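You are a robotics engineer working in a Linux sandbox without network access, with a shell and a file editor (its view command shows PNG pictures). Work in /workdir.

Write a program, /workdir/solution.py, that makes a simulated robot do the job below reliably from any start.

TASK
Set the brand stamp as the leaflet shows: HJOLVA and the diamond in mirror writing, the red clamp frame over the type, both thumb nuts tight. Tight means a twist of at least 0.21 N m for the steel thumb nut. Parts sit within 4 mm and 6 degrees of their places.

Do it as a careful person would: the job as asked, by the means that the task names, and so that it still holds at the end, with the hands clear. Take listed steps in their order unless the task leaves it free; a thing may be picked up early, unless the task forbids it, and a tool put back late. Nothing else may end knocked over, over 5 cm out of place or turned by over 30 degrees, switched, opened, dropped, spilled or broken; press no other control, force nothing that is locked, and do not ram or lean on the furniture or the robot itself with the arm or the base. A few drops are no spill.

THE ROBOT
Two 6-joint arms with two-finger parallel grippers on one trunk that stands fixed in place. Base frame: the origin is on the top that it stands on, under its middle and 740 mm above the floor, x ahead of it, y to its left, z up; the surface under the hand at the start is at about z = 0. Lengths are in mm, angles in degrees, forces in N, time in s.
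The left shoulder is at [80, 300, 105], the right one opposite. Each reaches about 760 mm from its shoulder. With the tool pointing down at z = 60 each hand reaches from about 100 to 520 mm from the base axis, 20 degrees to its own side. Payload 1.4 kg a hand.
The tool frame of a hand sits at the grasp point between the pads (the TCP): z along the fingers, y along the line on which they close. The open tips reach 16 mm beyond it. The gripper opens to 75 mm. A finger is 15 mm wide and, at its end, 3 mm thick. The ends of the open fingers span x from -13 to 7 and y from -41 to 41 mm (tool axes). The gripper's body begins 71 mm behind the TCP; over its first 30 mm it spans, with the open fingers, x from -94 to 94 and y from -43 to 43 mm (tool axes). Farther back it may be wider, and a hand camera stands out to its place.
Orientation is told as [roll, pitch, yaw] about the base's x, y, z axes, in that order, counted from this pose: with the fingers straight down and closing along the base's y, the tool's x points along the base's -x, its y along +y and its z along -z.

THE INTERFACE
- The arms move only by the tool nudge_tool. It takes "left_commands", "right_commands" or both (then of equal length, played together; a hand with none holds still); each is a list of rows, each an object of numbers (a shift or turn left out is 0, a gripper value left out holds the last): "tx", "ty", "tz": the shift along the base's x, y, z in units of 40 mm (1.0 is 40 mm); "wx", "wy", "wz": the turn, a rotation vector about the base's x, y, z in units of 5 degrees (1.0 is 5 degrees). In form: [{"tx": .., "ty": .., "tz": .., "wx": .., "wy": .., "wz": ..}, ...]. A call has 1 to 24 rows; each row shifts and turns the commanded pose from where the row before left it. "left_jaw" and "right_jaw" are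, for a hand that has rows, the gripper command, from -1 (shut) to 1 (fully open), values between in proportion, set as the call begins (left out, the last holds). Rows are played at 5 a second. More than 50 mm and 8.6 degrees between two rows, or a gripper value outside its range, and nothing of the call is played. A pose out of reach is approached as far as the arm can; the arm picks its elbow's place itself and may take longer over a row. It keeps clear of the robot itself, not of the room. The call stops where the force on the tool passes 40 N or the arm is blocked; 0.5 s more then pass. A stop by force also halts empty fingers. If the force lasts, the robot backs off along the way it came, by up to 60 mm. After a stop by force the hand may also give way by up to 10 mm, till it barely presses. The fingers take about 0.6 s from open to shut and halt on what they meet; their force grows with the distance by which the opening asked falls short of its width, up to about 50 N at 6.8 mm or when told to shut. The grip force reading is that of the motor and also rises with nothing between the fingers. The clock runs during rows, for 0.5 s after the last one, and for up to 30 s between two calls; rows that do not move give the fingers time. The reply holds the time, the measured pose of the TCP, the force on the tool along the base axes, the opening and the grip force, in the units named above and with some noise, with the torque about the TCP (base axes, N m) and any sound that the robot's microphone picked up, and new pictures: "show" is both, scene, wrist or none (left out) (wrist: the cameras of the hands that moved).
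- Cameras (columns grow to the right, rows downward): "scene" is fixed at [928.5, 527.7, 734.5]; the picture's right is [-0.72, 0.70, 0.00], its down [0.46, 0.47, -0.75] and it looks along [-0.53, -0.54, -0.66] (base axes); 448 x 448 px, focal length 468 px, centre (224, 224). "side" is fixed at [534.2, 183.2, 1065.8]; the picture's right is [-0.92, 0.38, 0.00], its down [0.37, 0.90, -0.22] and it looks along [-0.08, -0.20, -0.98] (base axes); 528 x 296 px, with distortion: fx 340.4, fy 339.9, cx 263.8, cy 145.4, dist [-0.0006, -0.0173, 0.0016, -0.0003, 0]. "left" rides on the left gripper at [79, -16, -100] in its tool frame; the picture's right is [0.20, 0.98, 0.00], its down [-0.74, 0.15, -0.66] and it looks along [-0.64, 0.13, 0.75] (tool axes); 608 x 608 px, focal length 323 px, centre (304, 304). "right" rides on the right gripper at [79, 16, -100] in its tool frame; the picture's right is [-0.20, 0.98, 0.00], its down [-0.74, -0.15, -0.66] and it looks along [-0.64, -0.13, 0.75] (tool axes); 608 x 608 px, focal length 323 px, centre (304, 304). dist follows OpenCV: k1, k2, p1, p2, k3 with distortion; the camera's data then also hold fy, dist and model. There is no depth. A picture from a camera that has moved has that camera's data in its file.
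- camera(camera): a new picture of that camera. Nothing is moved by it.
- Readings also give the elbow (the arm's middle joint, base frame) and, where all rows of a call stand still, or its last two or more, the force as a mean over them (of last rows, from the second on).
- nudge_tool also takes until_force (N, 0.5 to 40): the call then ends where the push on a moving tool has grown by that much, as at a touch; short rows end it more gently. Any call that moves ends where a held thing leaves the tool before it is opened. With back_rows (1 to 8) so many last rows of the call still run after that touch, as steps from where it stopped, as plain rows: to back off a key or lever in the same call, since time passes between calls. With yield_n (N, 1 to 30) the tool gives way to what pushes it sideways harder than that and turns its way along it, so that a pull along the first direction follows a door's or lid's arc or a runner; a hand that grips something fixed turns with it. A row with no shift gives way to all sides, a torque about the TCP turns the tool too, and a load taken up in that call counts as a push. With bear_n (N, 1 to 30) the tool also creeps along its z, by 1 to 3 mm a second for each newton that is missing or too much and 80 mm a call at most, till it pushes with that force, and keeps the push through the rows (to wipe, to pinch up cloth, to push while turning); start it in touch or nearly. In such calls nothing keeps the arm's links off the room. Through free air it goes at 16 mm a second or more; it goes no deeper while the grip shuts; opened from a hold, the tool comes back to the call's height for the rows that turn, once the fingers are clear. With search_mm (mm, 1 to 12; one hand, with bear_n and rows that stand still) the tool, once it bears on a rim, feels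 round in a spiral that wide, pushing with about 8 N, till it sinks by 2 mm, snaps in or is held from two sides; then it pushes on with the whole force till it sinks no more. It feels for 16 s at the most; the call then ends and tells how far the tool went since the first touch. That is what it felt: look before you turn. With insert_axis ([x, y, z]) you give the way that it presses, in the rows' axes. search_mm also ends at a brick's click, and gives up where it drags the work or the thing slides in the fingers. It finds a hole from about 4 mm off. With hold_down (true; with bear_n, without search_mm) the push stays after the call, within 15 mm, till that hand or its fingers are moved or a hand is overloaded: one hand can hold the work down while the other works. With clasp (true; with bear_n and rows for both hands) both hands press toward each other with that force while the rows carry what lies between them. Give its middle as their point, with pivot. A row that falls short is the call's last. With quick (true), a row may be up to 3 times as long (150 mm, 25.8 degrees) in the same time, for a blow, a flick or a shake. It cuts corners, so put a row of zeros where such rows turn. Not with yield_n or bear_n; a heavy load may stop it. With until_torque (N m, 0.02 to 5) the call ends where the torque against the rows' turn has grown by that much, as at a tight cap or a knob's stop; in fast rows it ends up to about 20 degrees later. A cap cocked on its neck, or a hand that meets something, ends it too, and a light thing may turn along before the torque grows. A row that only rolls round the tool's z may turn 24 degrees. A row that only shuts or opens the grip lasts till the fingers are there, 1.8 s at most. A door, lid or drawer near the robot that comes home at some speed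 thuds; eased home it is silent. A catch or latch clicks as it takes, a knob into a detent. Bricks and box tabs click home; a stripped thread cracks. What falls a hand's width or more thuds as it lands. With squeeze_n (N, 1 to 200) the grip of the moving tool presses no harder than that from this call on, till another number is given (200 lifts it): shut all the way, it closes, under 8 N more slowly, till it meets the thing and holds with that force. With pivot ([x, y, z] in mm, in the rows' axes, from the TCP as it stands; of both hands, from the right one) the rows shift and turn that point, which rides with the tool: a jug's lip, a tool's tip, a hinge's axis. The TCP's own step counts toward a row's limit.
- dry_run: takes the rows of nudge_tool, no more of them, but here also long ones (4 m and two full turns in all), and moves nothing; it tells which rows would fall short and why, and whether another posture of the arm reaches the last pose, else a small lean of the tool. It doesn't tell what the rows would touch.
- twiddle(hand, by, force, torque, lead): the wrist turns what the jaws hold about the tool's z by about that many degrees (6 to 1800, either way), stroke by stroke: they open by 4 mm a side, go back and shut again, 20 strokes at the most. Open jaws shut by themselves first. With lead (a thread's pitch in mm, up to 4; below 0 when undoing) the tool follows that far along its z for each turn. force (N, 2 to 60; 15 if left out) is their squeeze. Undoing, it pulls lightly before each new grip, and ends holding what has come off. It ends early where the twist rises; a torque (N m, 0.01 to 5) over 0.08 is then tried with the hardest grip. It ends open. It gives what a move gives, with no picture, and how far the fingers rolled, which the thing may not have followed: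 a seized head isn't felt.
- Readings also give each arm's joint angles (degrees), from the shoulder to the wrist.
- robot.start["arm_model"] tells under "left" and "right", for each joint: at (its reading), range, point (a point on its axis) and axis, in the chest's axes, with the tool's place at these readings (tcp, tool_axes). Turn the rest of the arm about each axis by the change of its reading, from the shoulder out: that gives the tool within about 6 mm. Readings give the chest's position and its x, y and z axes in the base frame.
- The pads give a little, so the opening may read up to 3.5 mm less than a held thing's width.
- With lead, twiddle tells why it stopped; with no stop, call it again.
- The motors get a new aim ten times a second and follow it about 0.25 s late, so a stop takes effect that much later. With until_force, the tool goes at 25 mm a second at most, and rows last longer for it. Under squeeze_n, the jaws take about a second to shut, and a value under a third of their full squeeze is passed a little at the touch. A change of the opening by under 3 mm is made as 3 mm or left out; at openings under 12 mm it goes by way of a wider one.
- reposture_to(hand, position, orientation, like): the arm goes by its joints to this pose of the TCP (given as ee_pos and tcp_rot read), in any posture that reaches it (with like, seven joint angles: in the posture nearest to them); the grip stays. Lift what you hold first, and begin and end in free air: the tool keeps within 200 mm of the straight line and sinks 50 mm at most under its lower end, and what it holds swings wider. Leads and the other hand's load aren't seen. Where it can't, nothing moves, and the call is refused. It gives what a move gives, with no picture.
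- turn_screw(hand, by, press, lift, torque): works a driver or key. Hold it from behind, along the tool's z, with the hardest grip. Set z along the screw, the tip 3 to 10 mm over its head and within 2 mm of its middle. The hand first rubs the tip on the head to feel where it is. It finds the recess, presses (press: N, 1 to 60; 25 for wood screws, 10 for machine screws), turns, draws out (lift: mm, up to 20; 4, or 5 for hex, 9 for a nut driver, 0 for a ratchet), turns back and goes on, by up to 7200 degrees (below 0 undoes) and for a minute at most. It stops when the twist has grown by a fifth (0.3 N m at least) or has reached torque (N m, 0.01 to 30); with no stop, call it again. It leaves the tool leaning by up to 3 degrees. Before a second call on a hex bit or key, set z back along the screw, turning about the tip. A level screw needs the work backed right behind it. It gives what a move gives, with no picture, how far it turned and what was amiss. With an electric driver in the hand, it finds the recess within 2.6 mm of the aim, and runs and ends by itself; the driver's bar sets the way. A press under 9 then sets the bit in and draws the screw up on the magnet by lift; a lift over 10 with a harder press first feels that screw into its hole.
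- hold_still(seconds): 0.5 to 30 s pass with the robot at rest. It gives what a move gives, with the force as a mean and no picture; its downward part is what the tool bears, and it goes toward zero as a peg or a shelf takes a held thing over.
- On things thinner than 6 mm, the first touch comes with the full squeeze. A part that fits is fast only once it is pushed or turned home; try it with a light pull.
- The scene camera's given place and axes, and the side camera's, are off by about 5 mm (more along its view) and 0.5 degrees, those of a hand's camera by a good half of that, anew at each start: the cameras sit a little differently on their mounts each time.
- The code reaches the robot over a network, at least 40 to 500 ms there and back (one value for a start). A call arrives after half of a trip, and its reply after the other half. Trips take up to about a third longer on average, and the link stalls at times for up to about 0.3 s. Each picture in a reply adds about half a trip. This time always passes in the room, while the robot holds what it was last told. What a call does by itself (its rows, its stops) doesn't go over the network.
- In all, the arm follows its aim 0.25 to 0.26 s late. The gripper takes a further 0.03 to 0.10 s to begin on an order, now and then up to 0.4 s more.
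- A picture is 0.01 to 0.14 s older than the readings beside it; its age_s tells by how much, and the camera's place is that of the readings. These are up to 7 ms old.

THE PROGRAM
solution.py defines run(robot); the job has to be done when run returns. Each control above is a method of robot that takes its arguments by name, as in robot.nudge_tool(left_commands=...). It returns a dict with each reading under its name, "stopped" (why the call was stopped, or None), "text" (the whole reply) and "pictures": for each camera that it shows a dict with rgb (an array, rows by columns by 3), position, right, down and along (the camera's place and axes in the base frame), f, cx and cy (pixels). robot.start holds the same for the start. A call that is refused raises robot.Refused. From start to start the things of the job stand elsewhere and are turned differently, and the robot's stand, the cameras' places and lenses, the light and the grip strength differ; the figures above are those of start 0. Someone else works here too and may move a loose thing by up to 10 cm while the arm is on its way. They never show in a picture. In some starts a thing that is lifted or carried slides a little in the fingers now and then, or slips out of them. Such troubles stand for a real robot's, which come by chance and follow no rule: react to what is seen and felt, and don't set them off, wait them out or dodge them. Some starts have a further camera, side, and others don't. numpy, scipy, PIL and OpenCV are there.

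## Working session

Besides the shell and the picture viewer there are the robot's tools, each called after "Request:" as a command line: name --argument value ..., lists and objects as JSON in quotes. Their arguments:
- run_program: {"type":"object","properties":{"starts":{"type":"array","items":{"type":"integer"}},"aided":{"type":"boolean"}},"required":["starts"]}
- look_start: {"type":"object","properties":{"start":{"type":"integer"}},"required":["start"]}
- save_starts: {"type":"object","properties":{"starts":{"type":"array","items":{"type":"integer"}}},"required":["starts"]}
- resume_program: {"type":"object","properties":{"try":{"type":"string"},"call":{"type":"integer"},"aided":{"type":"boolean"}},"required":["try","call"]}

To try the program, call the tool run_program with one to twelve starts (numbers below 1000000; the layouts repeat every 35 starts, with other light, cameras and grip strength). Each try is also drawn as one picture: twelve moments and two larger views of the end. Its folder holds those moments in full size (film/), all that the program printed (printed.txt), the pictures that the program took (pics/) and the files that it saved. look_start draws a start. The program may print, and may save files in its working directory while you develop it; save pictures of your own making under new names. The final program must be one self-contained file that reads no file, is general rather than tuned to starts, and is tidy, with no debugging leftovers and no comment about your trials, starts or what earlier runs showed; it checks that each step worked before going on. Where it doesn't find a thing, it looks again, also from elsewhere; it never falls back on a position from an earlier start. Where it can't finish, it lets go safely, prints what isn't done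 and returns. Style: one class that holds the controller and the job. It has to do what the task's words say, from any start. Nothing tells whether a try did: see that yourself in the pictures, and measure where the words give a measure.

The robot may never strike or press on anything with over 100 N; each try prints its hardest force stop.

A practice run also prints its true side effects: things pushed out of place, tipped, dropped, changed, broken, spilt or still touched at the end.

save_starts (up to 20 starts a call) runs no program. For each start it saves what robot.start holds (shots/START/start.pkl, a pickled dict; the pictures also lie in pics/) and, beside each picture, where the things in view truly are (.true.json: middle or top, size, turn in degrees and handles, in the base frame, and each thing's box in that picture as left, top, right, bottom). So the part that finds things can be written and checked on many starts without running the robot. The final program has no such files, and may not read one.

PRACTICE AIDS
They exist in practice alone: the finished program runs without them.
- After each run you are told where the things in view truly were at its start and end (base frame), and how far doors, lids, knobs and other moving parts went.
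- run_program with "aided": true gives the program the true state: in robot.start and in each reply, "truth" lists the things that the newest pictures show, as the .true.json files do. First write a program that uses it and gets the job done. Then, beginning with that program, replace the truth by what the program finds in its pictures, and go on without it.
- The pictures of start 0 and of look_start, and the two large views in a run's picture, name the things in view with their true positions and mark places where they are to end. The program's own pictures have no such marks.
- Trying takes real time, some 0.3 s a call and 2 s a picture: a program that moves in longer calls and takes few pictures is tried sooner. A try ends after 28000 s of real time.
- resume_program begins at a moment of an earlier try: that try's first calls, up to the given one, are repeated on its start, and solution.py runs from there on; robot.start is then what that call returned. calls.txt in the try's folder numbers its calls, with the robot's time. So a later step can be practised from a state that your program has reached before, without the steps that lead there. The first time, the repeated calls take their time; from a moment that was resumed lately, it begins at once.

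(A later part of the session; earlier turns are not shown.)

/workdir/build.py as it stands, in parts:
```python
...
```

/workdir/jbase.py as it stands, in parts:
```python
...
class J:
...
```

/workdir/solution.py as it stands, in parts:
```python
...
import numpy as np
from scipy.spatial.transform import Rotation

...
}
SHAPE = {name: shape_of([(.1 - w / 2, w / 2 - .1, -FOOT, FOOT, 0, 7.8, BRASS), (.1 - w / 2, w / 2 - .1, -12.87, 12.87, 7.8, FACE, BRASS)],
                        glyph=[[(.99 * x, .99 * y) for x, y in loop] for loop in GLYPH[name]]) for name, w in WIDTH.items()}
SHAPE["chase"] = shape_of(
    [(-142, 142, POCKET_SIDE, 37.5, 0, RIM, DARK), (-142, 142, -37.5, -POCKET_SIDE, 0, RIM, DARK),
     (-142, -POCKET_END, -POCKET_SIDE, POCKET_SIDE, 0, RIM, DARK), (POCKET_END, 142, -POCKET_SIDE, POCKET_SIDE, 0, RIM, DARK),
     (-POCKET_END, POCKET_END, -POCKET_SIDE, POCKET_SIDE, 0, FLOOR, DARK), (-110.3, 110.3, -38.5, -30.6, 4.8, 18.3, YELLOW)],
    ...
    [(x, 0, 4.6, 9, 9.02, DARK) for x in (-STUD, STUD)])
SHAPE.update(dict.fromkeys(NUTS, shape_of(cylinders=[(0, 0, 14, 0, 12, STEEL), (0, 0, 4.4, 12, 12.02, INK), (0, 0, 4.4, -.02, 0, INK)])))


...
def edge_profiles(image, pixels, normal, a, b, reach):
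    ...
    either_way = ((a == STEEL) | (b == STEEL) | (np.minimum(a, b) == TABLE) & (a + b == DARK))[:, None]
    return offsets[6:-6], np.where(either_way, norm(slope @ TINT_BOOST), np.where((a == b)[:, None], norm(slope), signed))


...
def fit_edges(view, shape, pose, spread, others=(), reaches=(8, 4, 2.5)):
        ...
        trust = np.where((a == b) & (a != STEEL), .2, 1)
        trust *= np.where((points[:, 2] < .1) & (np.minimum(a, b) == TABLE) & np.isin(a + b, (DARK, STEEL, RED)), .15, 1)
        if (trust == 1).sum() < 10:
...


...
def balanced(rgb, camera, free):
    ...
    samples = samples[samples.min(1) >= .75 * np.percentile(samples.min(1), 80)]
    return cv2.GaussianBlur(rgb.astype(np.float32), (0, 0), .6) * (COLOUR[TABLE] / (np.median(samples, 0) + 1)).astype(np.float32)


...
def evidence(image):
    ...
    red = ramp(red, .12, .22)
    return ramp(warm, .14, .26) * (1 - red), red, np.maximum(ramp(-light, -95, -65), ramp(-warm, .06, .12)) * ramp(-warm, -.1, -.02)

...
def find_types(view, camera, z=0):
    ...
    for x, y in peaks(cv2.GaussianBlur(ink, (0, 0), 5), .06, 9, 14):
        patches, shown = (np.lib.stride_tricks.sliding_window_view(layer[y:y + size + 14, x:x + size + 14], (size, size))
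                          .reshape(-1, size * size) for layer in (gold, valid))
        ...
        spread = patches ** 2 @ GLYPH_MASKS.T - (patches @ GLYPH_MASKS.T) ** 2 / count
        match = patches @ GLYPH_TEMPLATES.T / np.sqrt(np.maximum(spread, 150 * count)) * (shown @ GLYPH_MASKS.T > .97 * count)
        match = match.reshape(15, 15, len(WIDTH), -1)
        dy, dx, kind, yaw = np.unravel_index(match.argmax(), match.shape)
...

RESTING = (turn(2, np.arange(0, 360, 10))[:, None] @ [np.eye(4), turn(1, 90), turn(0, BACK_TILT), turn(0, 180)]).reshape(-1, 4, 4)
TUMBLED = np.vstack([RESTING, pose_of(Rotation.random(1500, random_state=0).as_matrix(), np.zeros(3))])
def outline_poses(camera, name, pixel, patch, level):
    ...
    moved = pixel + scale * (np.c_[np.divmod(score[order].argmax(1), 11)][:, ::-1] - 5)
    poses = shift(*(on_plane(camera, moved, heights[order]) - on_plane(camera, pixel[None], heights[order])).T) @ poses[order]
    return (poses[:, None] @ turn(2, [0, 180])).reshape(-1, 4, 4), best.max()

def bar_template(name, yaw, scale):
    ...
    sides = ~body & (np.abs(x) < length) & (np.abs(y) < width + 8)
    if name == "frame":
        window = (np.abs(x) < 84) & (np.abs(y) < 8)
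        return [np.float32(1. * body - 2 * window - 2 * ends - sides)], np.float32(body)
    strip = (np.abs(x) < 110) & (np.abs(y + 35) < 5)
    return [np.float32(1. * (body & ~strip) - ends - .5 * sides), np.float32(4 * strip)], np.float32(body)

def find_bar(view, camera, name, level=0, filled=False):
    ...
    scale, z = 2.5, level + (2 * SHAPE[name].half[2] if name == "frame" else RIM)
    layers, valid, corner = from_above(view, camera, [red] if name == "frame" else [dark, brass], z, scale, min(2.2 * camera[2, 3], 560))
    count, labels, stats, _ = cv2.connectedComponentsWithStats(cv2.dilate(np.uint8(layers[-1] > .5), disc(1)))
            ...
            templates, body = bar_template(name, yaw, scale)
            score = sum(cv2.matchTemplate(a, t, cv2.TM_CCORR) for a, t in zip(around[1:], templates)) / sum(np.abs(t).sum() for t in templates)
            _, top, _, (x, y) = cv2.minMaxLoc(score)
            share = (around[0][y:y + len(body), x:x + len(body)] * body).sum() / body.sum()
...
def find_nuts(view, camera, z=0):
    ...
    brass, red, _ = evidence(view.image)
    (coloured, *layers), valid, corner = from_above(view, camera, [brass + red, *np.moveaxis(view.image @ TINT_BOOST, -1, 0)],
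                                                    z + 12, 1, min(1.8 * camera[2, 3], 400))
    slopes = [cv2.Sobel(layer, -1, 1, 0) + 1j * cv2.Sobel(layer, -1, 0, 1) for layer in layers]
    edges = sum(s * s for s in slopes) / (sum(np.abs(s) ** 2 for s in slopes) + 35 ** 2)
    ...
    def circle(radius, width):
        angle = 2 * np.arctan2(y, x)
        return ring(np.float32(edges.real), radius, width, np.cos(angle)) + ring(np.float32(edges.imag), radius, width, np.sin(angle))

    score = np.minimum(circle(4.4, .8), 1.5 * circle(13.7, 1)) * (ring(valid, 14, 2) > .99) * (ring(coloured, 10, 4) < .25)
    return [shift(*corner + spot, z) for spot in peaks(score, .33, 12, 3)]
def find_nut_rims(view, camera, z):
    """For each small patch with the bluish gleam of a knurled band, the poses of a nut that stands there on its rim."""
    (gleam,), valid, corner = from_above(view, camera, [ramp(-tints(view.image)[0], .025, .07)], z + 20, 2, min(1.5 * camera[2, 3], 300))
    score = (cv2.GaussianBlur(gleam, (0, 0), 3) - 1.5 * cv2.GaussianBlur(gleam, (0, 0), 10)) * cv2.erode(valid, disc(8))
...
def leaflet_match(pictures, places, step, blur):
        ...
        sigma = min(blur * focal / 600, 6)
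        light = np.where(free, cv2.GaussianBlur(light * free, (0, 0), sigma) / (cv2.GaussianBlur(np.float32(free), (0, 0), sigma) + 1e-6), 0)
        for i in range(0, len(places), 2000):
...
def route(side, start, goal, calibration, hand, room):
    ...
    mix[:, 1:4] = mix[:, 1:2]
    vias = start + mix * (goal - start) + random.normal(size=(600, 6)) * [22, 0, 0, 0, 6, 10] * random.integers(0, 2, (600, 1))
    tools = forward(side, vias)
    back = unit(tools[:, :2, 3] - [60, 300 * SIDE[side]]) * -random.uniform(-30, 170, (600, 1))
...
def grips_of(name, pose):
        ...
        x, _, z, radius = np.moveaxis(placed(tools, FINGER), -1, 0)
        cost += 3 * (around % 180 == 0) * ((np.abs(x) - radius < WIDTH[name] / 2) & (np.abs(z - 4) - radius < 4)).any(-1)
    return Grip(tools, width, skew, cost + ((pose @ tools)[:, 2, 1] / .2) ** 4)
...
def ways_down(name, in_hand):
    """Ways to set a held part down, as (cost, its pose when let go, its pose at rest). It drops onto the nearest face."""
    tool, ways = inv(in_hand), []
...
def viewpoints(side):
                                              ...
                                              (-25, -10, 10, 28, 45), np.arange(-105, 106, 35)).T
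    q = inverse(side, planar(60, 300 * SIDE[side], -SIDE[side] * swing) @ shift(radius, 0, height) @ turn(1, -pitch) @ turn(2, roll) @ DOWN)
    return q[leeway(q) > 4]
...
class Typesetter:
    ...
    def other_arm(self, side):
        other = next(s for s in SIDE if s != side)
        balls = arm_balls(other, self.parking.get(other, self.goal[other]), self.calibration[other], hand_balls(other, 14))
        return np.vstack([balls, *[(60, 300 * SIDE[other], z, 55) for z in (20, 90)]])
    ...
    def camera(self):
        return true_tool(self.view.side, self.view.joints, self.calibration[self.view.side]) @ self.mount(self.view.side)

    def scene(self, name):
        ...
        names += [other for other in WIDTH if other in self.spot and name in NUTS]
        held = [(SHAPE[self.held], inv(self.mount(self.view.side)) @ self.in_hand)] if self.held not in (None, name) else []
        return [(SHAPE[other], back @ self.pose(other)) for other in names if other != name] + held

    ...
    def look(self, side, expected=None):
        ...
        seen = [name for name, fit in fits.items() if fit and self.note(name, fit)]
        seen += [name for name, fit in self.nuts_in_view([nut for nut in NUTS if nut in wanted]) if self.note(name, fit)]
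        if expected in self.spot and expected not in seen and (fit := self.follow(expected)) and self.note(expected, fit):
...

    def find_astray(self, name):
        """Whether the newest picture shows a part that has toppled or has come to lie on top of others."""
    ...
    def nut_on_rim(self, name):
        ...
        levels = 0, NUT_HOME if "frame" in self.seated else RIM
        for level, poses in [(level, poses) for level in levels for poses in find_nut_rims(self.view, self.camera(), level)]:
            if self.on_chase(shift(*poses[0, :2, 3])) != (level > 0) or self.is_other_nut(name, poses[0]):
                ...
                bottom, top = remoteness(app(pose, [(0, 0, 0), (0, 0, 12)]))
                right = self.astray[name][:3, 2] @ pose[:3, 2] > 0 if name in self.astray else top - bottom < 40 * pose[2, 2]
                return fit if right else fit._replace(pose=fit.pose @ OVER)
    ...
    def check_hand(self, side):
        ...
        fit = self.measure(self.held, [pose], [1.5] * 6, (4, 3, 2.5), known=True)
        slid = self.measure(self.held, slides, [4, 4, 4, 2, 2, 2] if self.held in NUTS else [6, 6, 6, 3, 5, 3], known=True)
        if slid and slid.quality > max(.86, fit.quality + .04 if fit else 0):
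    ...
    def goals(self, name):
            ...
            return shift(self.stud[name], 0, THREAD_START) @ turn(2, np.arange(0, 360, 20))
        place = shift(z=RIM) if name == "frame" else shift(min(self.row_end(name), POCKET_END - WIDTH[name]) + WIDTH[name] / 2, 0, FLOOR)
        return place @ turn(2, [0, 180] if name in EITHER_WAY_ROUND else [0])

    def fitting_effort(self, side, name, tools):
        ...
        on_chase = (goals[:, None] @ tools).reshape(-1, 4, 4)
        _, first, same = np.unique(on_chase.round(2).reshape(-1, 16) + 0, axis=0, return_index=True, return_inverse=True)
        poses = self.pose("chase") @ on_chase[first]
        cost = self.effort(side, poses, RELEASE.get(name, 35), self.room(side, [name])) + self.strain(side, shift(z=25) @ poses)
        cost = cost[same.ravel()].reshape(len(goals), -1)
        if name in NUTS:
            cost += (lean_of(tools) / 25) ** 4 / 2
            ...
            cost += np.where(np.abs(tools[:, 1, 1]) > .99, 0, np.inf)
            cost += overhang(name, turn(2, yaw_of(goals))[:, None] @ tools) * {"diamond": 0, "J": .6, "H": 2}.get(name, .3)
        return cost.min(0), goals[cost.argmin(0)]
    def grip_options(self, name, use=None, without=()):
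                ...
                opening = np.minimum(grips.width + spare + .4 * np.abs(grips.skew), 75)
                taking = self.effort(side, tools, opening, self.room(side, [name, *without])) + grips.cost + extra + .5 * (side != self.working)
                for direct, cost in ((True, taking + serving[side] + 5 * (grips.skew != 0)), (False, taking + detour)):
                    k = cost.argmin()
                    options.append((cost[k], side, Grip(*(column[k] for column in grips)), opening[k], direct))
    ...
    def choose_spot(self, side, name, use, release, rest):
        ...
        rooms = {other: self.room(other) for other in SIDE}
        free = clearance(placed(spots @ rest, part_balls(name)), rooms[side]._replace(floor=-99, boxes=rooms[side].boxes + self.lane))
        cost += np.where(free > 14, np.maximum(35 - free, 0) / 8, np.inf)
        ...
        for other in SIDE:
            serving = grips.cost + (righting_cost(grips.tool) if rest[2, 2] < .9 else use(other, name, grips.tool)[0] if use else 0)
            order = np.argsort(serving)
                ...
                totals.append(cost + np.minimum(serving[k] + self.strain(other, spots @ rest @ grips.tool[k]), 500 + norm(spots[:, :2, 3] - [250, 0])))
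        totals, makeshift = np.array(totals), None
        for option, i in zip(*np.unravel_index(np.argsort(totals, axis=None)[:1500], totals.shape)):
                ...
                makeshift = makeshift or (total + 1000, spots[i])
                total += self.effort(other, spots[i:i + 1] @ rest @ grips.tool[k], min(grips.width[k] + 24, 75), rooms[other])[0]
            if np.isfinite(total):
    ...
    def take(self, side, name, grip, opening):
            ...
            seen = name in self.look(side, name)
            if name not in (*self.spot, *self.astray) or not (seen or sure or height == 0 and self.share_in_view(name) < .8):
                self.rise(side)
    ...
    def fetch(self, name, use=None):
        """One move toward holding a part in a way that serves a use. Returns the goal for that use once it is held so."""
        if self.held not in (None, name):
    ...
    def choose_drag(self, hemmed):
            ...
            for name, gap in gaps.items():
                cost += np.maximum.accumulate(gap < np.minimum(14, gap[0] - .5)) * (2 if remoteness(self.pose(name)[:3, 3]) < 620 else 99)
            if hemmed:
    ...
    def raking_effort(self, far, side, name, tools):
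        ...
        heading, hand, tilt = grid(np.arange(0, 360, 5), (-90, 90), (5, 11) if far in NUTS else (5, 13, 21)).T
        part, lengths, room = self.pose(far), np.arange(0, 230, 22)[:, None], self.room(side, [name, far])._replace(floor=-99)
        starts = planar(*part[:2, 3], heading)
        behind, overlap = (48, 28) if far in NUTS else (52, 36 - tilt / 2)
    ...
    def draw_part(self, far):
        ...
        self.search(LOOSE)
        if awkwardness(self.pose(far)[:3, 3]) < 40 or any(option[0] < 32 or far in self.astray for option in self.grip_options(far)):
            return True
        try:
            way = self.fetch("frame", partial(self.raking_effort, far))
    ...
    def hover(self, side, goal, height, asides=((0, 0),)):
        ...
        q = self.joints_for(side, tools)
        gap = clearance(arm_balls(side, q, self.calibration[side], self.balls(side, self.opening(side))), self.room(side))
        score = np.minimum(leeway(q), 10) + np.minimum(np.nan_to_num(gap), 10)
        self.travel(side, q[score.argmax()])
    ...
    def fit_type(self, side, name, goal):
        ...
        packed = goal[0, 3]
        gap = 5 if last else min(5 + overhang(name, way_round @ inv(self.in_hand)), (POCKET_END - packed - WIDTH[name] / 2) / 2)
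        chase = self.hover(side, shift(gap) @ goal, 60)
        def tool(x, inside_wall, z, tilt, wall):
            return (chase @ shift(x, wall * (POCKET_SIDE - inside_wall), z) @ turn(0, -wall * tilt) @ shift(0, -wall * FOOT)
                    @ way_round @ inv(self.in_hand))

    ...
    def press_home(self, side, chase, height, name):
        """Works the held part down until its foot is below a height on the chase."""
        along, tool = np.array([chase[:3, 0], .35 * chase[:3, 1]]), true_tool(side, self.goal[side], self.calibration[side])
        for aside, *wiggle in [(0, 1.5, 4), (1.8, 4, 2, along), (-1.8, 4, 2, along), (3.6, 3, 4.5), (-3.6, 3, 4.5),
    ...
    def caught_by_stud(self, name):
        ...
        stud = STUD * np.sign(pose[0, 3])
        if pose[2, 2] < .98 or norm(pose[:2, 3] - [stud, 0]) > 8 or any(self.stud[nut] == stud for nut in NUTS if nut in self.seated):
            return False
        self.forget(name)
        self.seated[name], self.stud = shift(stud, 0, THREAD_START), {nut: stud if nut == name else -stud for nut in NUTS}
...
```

```bash
cd /workdir && rm src/*.new && cat > p31.py <<'EOF'
from ed import *
span('SHAPE = {name: shape_of([(.1 - w / 2','SHAPE["chase"]','''SHAPE = {name: shape_of([(.1 - w / 2, w / 2 - .1, -FOOT, FOOT, 0, 7.8, BRASS),
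                         (.1 - w / 2, w / 2 - .1, -12.87, 12.87, 7.8, FACE, BRASS)],
                        glyph=[[(.99 * x, .99 * y) for x, y in loop] for loop in GLYPH[name]])
         for name, w in WIDTH.items()}
''')
sub('''SHAPE.update(dict.fromkeys(NUTS, shape_of(cylinders=[(0, 0, 14, 0, 12, STEEL), (0, 0, 4.4, 12, 12.02, INK), (0, 0, 4.4, -.02, 0, INK)])))''',
'''SHAPE.update(dict.fromkeys(NUTS, shape_of(
    cylinders=[(0, 0, 14, 0, 12, STEEL), (0, 0, 4.4, 12, 12.02, INK), (0, 0, 4.4, -.02, 0, INK)])))''')
sub('''    return offsets[6:-6], np.where(either_way, norm(slope @ TINT_BOOST), np.where((a == b)[:, None], norm(slope), signed))''',
'''    strength = np.where((a == b)[:, None], norm(slope), signed)
    return offsets[6:-6], np.where(either_way, norm(slope @ TINT_BOOST), strength)''')
sub('''        trust *= np.where((points[:, 2] < .1) & (np.minimum(a, b) == TABLE) & np.isin(a + b, (DARK, STEEL, RED)), .15, 1)''',
'''        in_shadow = (points[:, 2] < .1) & (np.minimum(a, b) == TABLE) & np.isin(a + b, (DARK, STEEL, RED))
        trust *= np.where(in_shadow, .15, 1)''')
sub('''    return cv2.GaussianBlur(rgb.astype(np.float32), (0, 0), .6) * (COLOUR[TABLE] / (np.median(samples, 0) + 1)).astype(np.float32)''',
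'''    gain = COLOUR[TABLE] / (np.median(samples, 0) + 1)
    return cv2.GaussianBlur(rgb.astype(np.float32), (0, 0), .6) * gain.astype(np.float32)''')
sub('''    return ramp(warm, .14, .26) * (1 - red), red, np.maximum(ramp(-light, -95, -65), ramp(-warm, .06, .12)) * ramp(-warm, -.1, -.02)''',
'''    dark = np.maximum(ramp(-light, -95, -65), ramp(-warm, .06, .12)) * ramp(-warm, -.1, -.02)
    return ramp(warm, .14, .26) * (1 - red), red, dark''')
sub('np.lib.stride_tricks.sliding_window_view','sliding_window_view') if 0 else None
import glob
for f in glob.glob('src/[a-f]_*.py'):
    s=open(f).read();open(f,'w').write(s.replace('np.lib.stride_tricks.sliding_window_view','sliding_window_view'))
sub('from scipy.spatial.transform','from numpy.lib.stride_tricks import sliding_window_view\nfrom scipy.spatial.transform')
sub('''        match = patches @ GLYPH_TEMPLATES.T / np.sqrt(np.maximum(spread, 150 * count)) * (shown @ GLYPH_MASKS.T > .97 * count)
        match = match.reshape(15, 15, len(WIDTH), -1)''','''        match = patches @ GLYPH_TEMPLATES.T / np.sqrt(np.maximum(spread, 150 * count))
        match = (match * (shown @ GLYPH_MASKS.T > .97 * count)).reshape(15, 15, len(WIDTH), -1)''')
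sub('''RESTING = (turn(2, np.arange(0, 360, 10))[:, None] @ [np.eye(4), turn(1, 90), turn(0, BACK_TILT), turn(0, 180)]).reshape(-1, 4, 4)''',
'''ON_A_FACE = [np.eye(4), turn(1, 90), turn(0, BACK_TILT), turn(0, 180)]
RESTING = (turn(2, np.arange(0, 360, 10))[:, None] @ ON_A_FACE).reshape(-1, 4, 4)''')
sub('''    poses = shift(*(on_plane(camera, moved, heights[order]) - on_plane(camera, pixel[None], heights[order])).T) @ poses[order]
''','''    moves = on_plane(camera, moved, heights[order]) - on_plane(camera, pixel[None], heights[order])
    poses = shift(*moves.T) @ poses[order]
''')
sub('''    layers, valid, corner = from_above(view, camera, [red] if name == "frame" else [dark, brass], z, scale, min(2.2 * camera[2, 3], 560))''',
'''    layers = [red] if name == "frame" else [dark, brass]
    layers, valid, corner = from_above(view, camera, layers, z, scale, min(2.2 * camera[2, 3], 560))''')
sub('''            score = sum(cv2.matchTemplate(a, t, cv2.TM_CCORR) for a, t in zip(around[1:], templates)) / sum(np.abs(t).sum() for t in templates)
            _, top, _, (x, y) = cv2.minMaxLoc(score)''','''            score = sum(cv2.matchTemplate(a, t, cv2.TM_CCORR) for a, t in zip(around[1:], templates))
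            _, top, _, (x, y) = cv2.minMaxLoc(score / sum(np.abs(t).sum() for t in templates))''')
span('    (coloured, *layers), valid, corner','    slopes = [cv2.Sobel','''    layers = [brass + red, *np.moveaxis(view.image @ TINT_BOOST, -1, 0)]
    (coloured, *layers), valid, corner = from_above(view, camera, layers, z + 12, 1, min(1.8 * camera[2, 3], 400))
''')
sub('''        return ring(np.float32(edges.real), radius, width, np.cos(angle)) + ring(np.float32(edges.imag), radius, width, np.sin(angle))''',
'''        return (ring(np.float32(edges.real), radius, width, np.cos(angle))
                + ring(np.float32(edges.imag), radius, width, np.sin(angle)))''')
sub('''    score = np.minimum(circle(4.4, .8), 1.5 * circle(13.7, 1)) * (ring(valid, 14, 2) > .99) * (ring(coloured, 10, 4) < .25)''',
'''    possible = (ring(valid, 14, 2) > .99) & (ring(coloured, 10, 4) < .25)
    score = np.minimum(circle(4.4, .8), 1.5 * circle(13.7, 1)) * possible''')
sub('''    (gleam,), valid, corner = from_above(view, camera, [ramp(-tints(view.image)[0], .025, .07)], z + 20, 2, min(1.5 * camera[2, 3], 300))''',
'''    bluish = ramp(-tints(view.image)[0], .025, .07)
    (gleam,), valid, corner = from_above(view, camera, [bluish], z + 20, 2, min(1.5 * camera[2, 3], 300))''')
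sub('''        light = np.where(free, cv2.GaussianBlur(light * free, (0, 0), sigma) / (cv2.GaussianBlur(np.float32(free), (0, 0), sigma) + 1e-6), 0)''',
'''        coverage = cv2.GaussianBlur(np.float32(free), (0, 0), sigma) + 1e-6
        light = np.where(free, cv2.GaussianBlur(light * free, (0, 0), sigma) / coverage, 0)''')
sub('''    vias = start + mix * (goal - start) + random.normal(size=(600, 6)) * [22, 0, 0, 0, 6, 10] * random.integers(0, 2, (600, 1))
    tools = forward(side, vias)''','''    scatter = random.normal(size=(600, 6)) * [22, 0, 0, 0, 6, 10] * random.integers(0, 2, (600, 1))
    tools = forward(side, start + mix * (goal - start) + scatter)''')
sub('''        cost += 3 * (around % 180 == 0) * ((np.abs(x) - radius < WIDTH[name] / 2) & (np.abs(z - 4) - radius < 4)).any(-1)''',
'''        at_foot = ((np.abs(x) - radius < WIDTH[name] / 2) & (np.abs(z - 4) - radius < 4)).any(-1)
        cost += 3 * (around % 180 == 0) * at_foot''')
sub('''"""Ways to set a held part down, as (cost, its pose when let go, its pose at rest). It drops onto the nearest face."""''',
    '''"""Ways to set a held part down, as (cost, pose when let go, pose at rest). It drops onto the nearest face."""''')
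sub('''    q = inverse(side, planar(60, 300 * SIDE[side], -SIDE[side] * swing) @ shift(radius, 0, height) @ turn(1, -pitch) @ turn(2, roll) @ DOWN)''',
'''    places = planar(60, 300 * SIDE[side], -SIDE[side] * swing) @ shift(radius, 0, height)
    q = inverse(side, places @ turn(1, -pitch) @ turn(2, roll) @ DOWN)''')
sub('# where parts that are off the map were last, and where they seem to be','# where lost parts were last, and where they seem to be')
sub('''        balls = arm_balls(other, self.parking.get(other, self.goal[other]), self.calibration[other], hand_balls(other, 14))''',
'''        q = self.parking.get(other, self.goal[other])
        balls = arm_balls(other, q, self.calibration[other], hand_balls(other, 14))''')
sub('''        return true_tool(self.view.side, self.view.joints, self.calibration[self.view.side]) @ self.mount(self.view.side)''',
'''        side = self.view.side
        return true_tool(side, self.view.joints, self.calibration[side]) @ self.mount(side)''')
sub('''        held = [(SHAPE[self.held], inv(self.mount(self.view.side)) @ self.in_hand)] if self.held not in (None, name) else []
        return [(SHAPE[other], back @ self.pose(other)) for other in names if other != name] + held''',
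'''        parts = [(SHAPE[other], back @ self.pose(other)) for other in names if other != name]
        if self.held not in (None, name):
            parts.append((SHAPE[self.held], inv(self.mount(self.view.side)) @ self.in_hand))
        return parts''')
span('        seen += [name for name, fit in self.nuts_in_view(','    def find_astray','''        nuts = self.nuts_in_view([nut for nut in NUTS if nut in wanted])
        seen += [name for name, fit in nuts if self.note(name, fit)]
        if expected in self.spot and expected not in seen:
            if (fit := self.follow(expected)) and self.note(expected, fit):
                seen.append(expected)
        if seen:
            self.solve()
        lost = [name for name in wanted if self.surveyed and name not in (*self.spot, *seen, "chase")]
        return seen + [name for name in lost if self.find_astray(name)]

''')
sub('''        for level, poses in [(level, poses) for level in levels for poses in find_nut_rims(self.view, self.camera(), level)]:''',
'''        found = [(level, poses) for level in levels for poses in find_nut_rims(self.view, self.camera(), level)]
        for level, poses in found:''')
sub('''                right = self.astray[name][:3, 2] @ pose[:3, 2] > 0 if name in self.astray else top - bottom < 40 * pose[2, 2]''',
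'''                easier = top - bottom < 40 * pose[2, 2]
                right = self.astray[name][:3, 2] @ pose[:3, 2] > 0 if name in self.astray else easier''')
sub('''        slid = self.measure(self.held, slides, [4, 4, 4, 2, 2, 2] if self.held in NUTS else [6, 6, 6, 3, 5, 3], known=True)''',
'''        spread = [4, 4, 4, 2, 2, 2] if self.held in NUTS else [6, 6, 6, 3, 5, 3]
        slid = self.measure(self.held, slides, spread, known=True)''')
sub('''        place = shift(z=RIM) if name == "frame" else shift(min(self.row_end(name), POCKET_END - WIDTH[name]) + WIDTH[name] / 2, 0, FLOOR)
''','''        if name == "frame":
            place = shift(z=RIM)
        else:
            place = shift(min(self.row_end(name), POCKET_END - WIDTH[name]) + WIDTH[name] / 2, 0, FLOOR)
''')
sub('''        _, first, same = np.unique(on_chase.round(2).reshape(-1, 16) + 0, axis=0, return_index=True, return_inverse=True)''',
'''        keys = on_chase.round(2).reshape(-1, 16) + 0
        _, first, same = np.unique(keys, axis=0, return_index=True, return_inverse=True)''')
sub('''        cost = self.effort(side, poses, RELEASE.get(name, 35), self.room(side, [name])) + self.strain(side, shift(z=25) @ poses)
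''','''        cost = self.effort(side, poses, RELEASE.get(name, 35), self.room(side, [name]))
        cost += self.strain(side, shift(z=25) @ poses)
''')
sub('''            cost += overhang(name, turn(2, yaw_of(goals))[:, None] @ tools) * {"diamond": 0, "J": .6, "H": 2}.get(name, .3)''',
'''            cramped = {"diamond": 0, "J": .6, "H": 2}.get(name, .3)
            cost += overhang(name, turn(2, yaw_of(goals))[:, None] @ tools) * cramped''')
sub('''                taking = self.effort(side, tools, opening, self.room(side, [name, *without])) + grips.cost + extra + .5 * (side != self.working)
''','''                taking = self.effort(side, tools, opening, self.room(side, [name, *without]))
                taking += grips.cost + extra + .5 * (side != self.working)
''')
sub('''        free = clearance(placed(spots @ rest, part_balls(name)), rooms[side]._replace(floor=-99, boxes=rooms[side].boxes + self.lane))''',
'''        kept_free = rooms[side]._replace(floor=-99, boxes=rooms[side].boxes + self.lane)
        free = clearance(placed(spots @ rest, part_balls(name)), kept_free)''')
span('            serving = grips.cost + (righting_cost','        totals, makeshift','''            if rest[2, 2] < .9:
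                serving = grips.cost + righting_cost(grips.tool)
            else:
                serving = grips.cost + (use(other, name, grips.tool)[0] if use else 0)
            order = np.argsort(serving)
            best_of_lean = np.sort(np.unique(lean_of(grips.tool[order]).round(), return_index=True)[1])
            for k in {*order[:4], *order[best_of_lean[:3]]}:
                onward.append((other, k))
                taking = serving[k] + self.strain(other, spots @ rest @ grips.tool[k])
                totals.append(cost + np.minimum(taking, 500 + norm(spots[:, :2, 3] - [250, 0])))
''')
sub('''                total += self.effort(other, spots[i:i + 1] @ rest @ grips.tool[k], min(grips.width[k] + 24, 75), rooms[other])[0]''',
'''                opening = min(grips.width[k] + 24, 75)
                total += self.effort(other, spots[i:i + 1] @ rest @ grips.tool[k], opening, rooms[other])[0]''')
sub('''            if name not in (*self.spot, *self.astray) or not (seen or sure or height == 0 and self.share_in_view(name) < .8):''',
'''            on_map = name in self.spot or name in self.astray
            if not (on_map and (seen or sure or height == 0 and self.share_in_view(name) < .8)):''')
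sub('''"""One move toward holding a part in a way that serves a use. Returns the goal for that use once it is held so."""''',
    '''"""One move toward holding a part in a way that serves a use. Returns that use's goal once it is held so."""''')
sub('''                cost += np.maximum.accumulate(gap < np.minimum(14, gap[0] - .5)) * (2 if remoteness(self.pose(name)[:3, 3]) < 620 else 99)''',
'''                clearing = 2 if remoteness(self.pose(name)[:3, 3]) < 620 else 99
                cost += np.maximum.accumulate(gap < np.minimum(14, gap[0] - .5)) * clearing''')
sub('''        part, lengths, room = self.pose(far), np.arange(0, 230, 22)[:, None], self.room(side, [name, far])._replace(floor=-99)
        starts = planar(*part[:2, 3], heading)''','''        part, room = self.pose(far), self.room(side, [name, far])._replace(floor=-99)
        starts, lengths = planar(*part[:2, 3], heading), np.arange(0, 230, 22)[:, None]''')
sub('''        if awkwardness(self.pose(far)[:3, 3]) < 40 or any(option[0] < 32 or far in self.astray for option in self.grip_options(far)):
            return True
''','''        if awkwardness(self.pose(far)[:3, 3]) < 40:
            return True
        if any(cost < 32 or far in self.astray for cost, *_ in self.grip_options(far)):
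            return True
''')
sub('''        gap = clearance(arm_balls(side, q, self.calibration[side], self.balls(side, self.opening(side))), self.room(side))
        score''','''        hand = self.balls(side, self.opening(side))
        gap = clearance(arm_balls(side, q, self.calibration[side], hand), self.room(side))
        score''')
sub('''        gap = 5 if last else min(5 + overhang(name, way_round @ inv(self.in_hand)), (POCKET_END - packed - WIDTH[name] / 2) / 2)''',
'''        spare = POCKET_END - packed - WIDTH[name] / 2
        gap = 5 if last else min(5 + overhang(name, way_round @ inv(self.in_hand)), spare / 2)''')
sub('''            return (chase @ shift(x, wall * (POCKET_SIDE - inside_wall), z) @ turn(0, -wall * tilt) @ shift(0, -wall * FOOT)
                    @ way_round @ inv(self.in_hand))''','''            edge = chase @ shift(x, wall * (POCKET_SIDE - inside_wall), z) @ turn(0, -wall * tilt)
            return edge @ shift(0, -wall * FOOT) @ way_round @ inv(self.in_hand)''')
sub('''        along, tool = np.array([chase[:3, 0], .35 * chase[:3, 1]]), true_tool(side, self.goal[side], self.calibration[side])''',
'''        along = np.array([chase[:3, 0], .35 * chase[:3, 1]])
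        tool = true_tool(side, self.goal[side], self.calibration[side])''')
sub('''        if pose[2, 2] < .98 or norm(pose[:2, 3] - [stud, 0]) > 8 or any(self.stud[nut] == stud for nut in NUTS if nut in self.seated):''',
'''        taken = any(self.stud[nut] == stud for nut in NUTS if nut in self.seated)
        if taken or pose[2, 2] < .98 or norm(pose[:2, 3] - [stud, 0]) > 8:''')
sub('''        self.seated[name], self.stud = shift(stud, 0, THREAD_START), {nut: stud if nut == name else -stud for nut in NUTS}''',
'''        self.seated[name] = shift(stud, 0, THREAD_START)
        self.stud = {nut: stud if nut == name else -stud for nut in NUTS}''')
sub('''                    options.append((sums[i] + (lean / 14) ** 2 + 300 / count, side, lean, angles[i + count - 1], angles[i]))''',
'''                    total = sums[i] + (lean / 14) ** 2 + 300 / count
                    options.append((total, side, lean, angles[i + count - 1], angles[i]))''')
EOF
python3 p31.py && python3 wrap.py | grep -v '^+' ; for f in src/*.new; do mv $f ${f%.new}; done; python3 build.py final; awk 'length>120' solution.py; python3 unused.py; grep -n -A1 "patches, shown = " solution.py; grep -n -A3 "^PALM" solution.py
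```

```text
2489 lines
unused global run
unused method __init__
unused local tipping_effort _name
unused local tipping_effort _side
no docstring: ['glyph_templates', '__init__', 'linearise']
581:        patches, shown = (sliding_window_view(layer[y:y + size + 14, x:x + size + 14], (size, size))
582-                          .reshape(-1, size * size) for layer in (gold, valid))
814:PALM = np.array([(x, y, -78, 18) for x in (-80, -44, -8) for y in (-29, 0, 29)]
815-                + [(-44, 0, z, 35) for z in (-108, -140, -172)]
816-                + [(15, -4, -118, 15), (48, -10, -118, 15), (87, -17, -110, 26)], float)
817-LINK_BALLS = {1: np.array([(0, 0, z, 48.) for z in (70, 135, 200)]),
```

```bash
cd /workdir && cp -r src src_v12 && python3 build.py
```

```text
2568 lines
```

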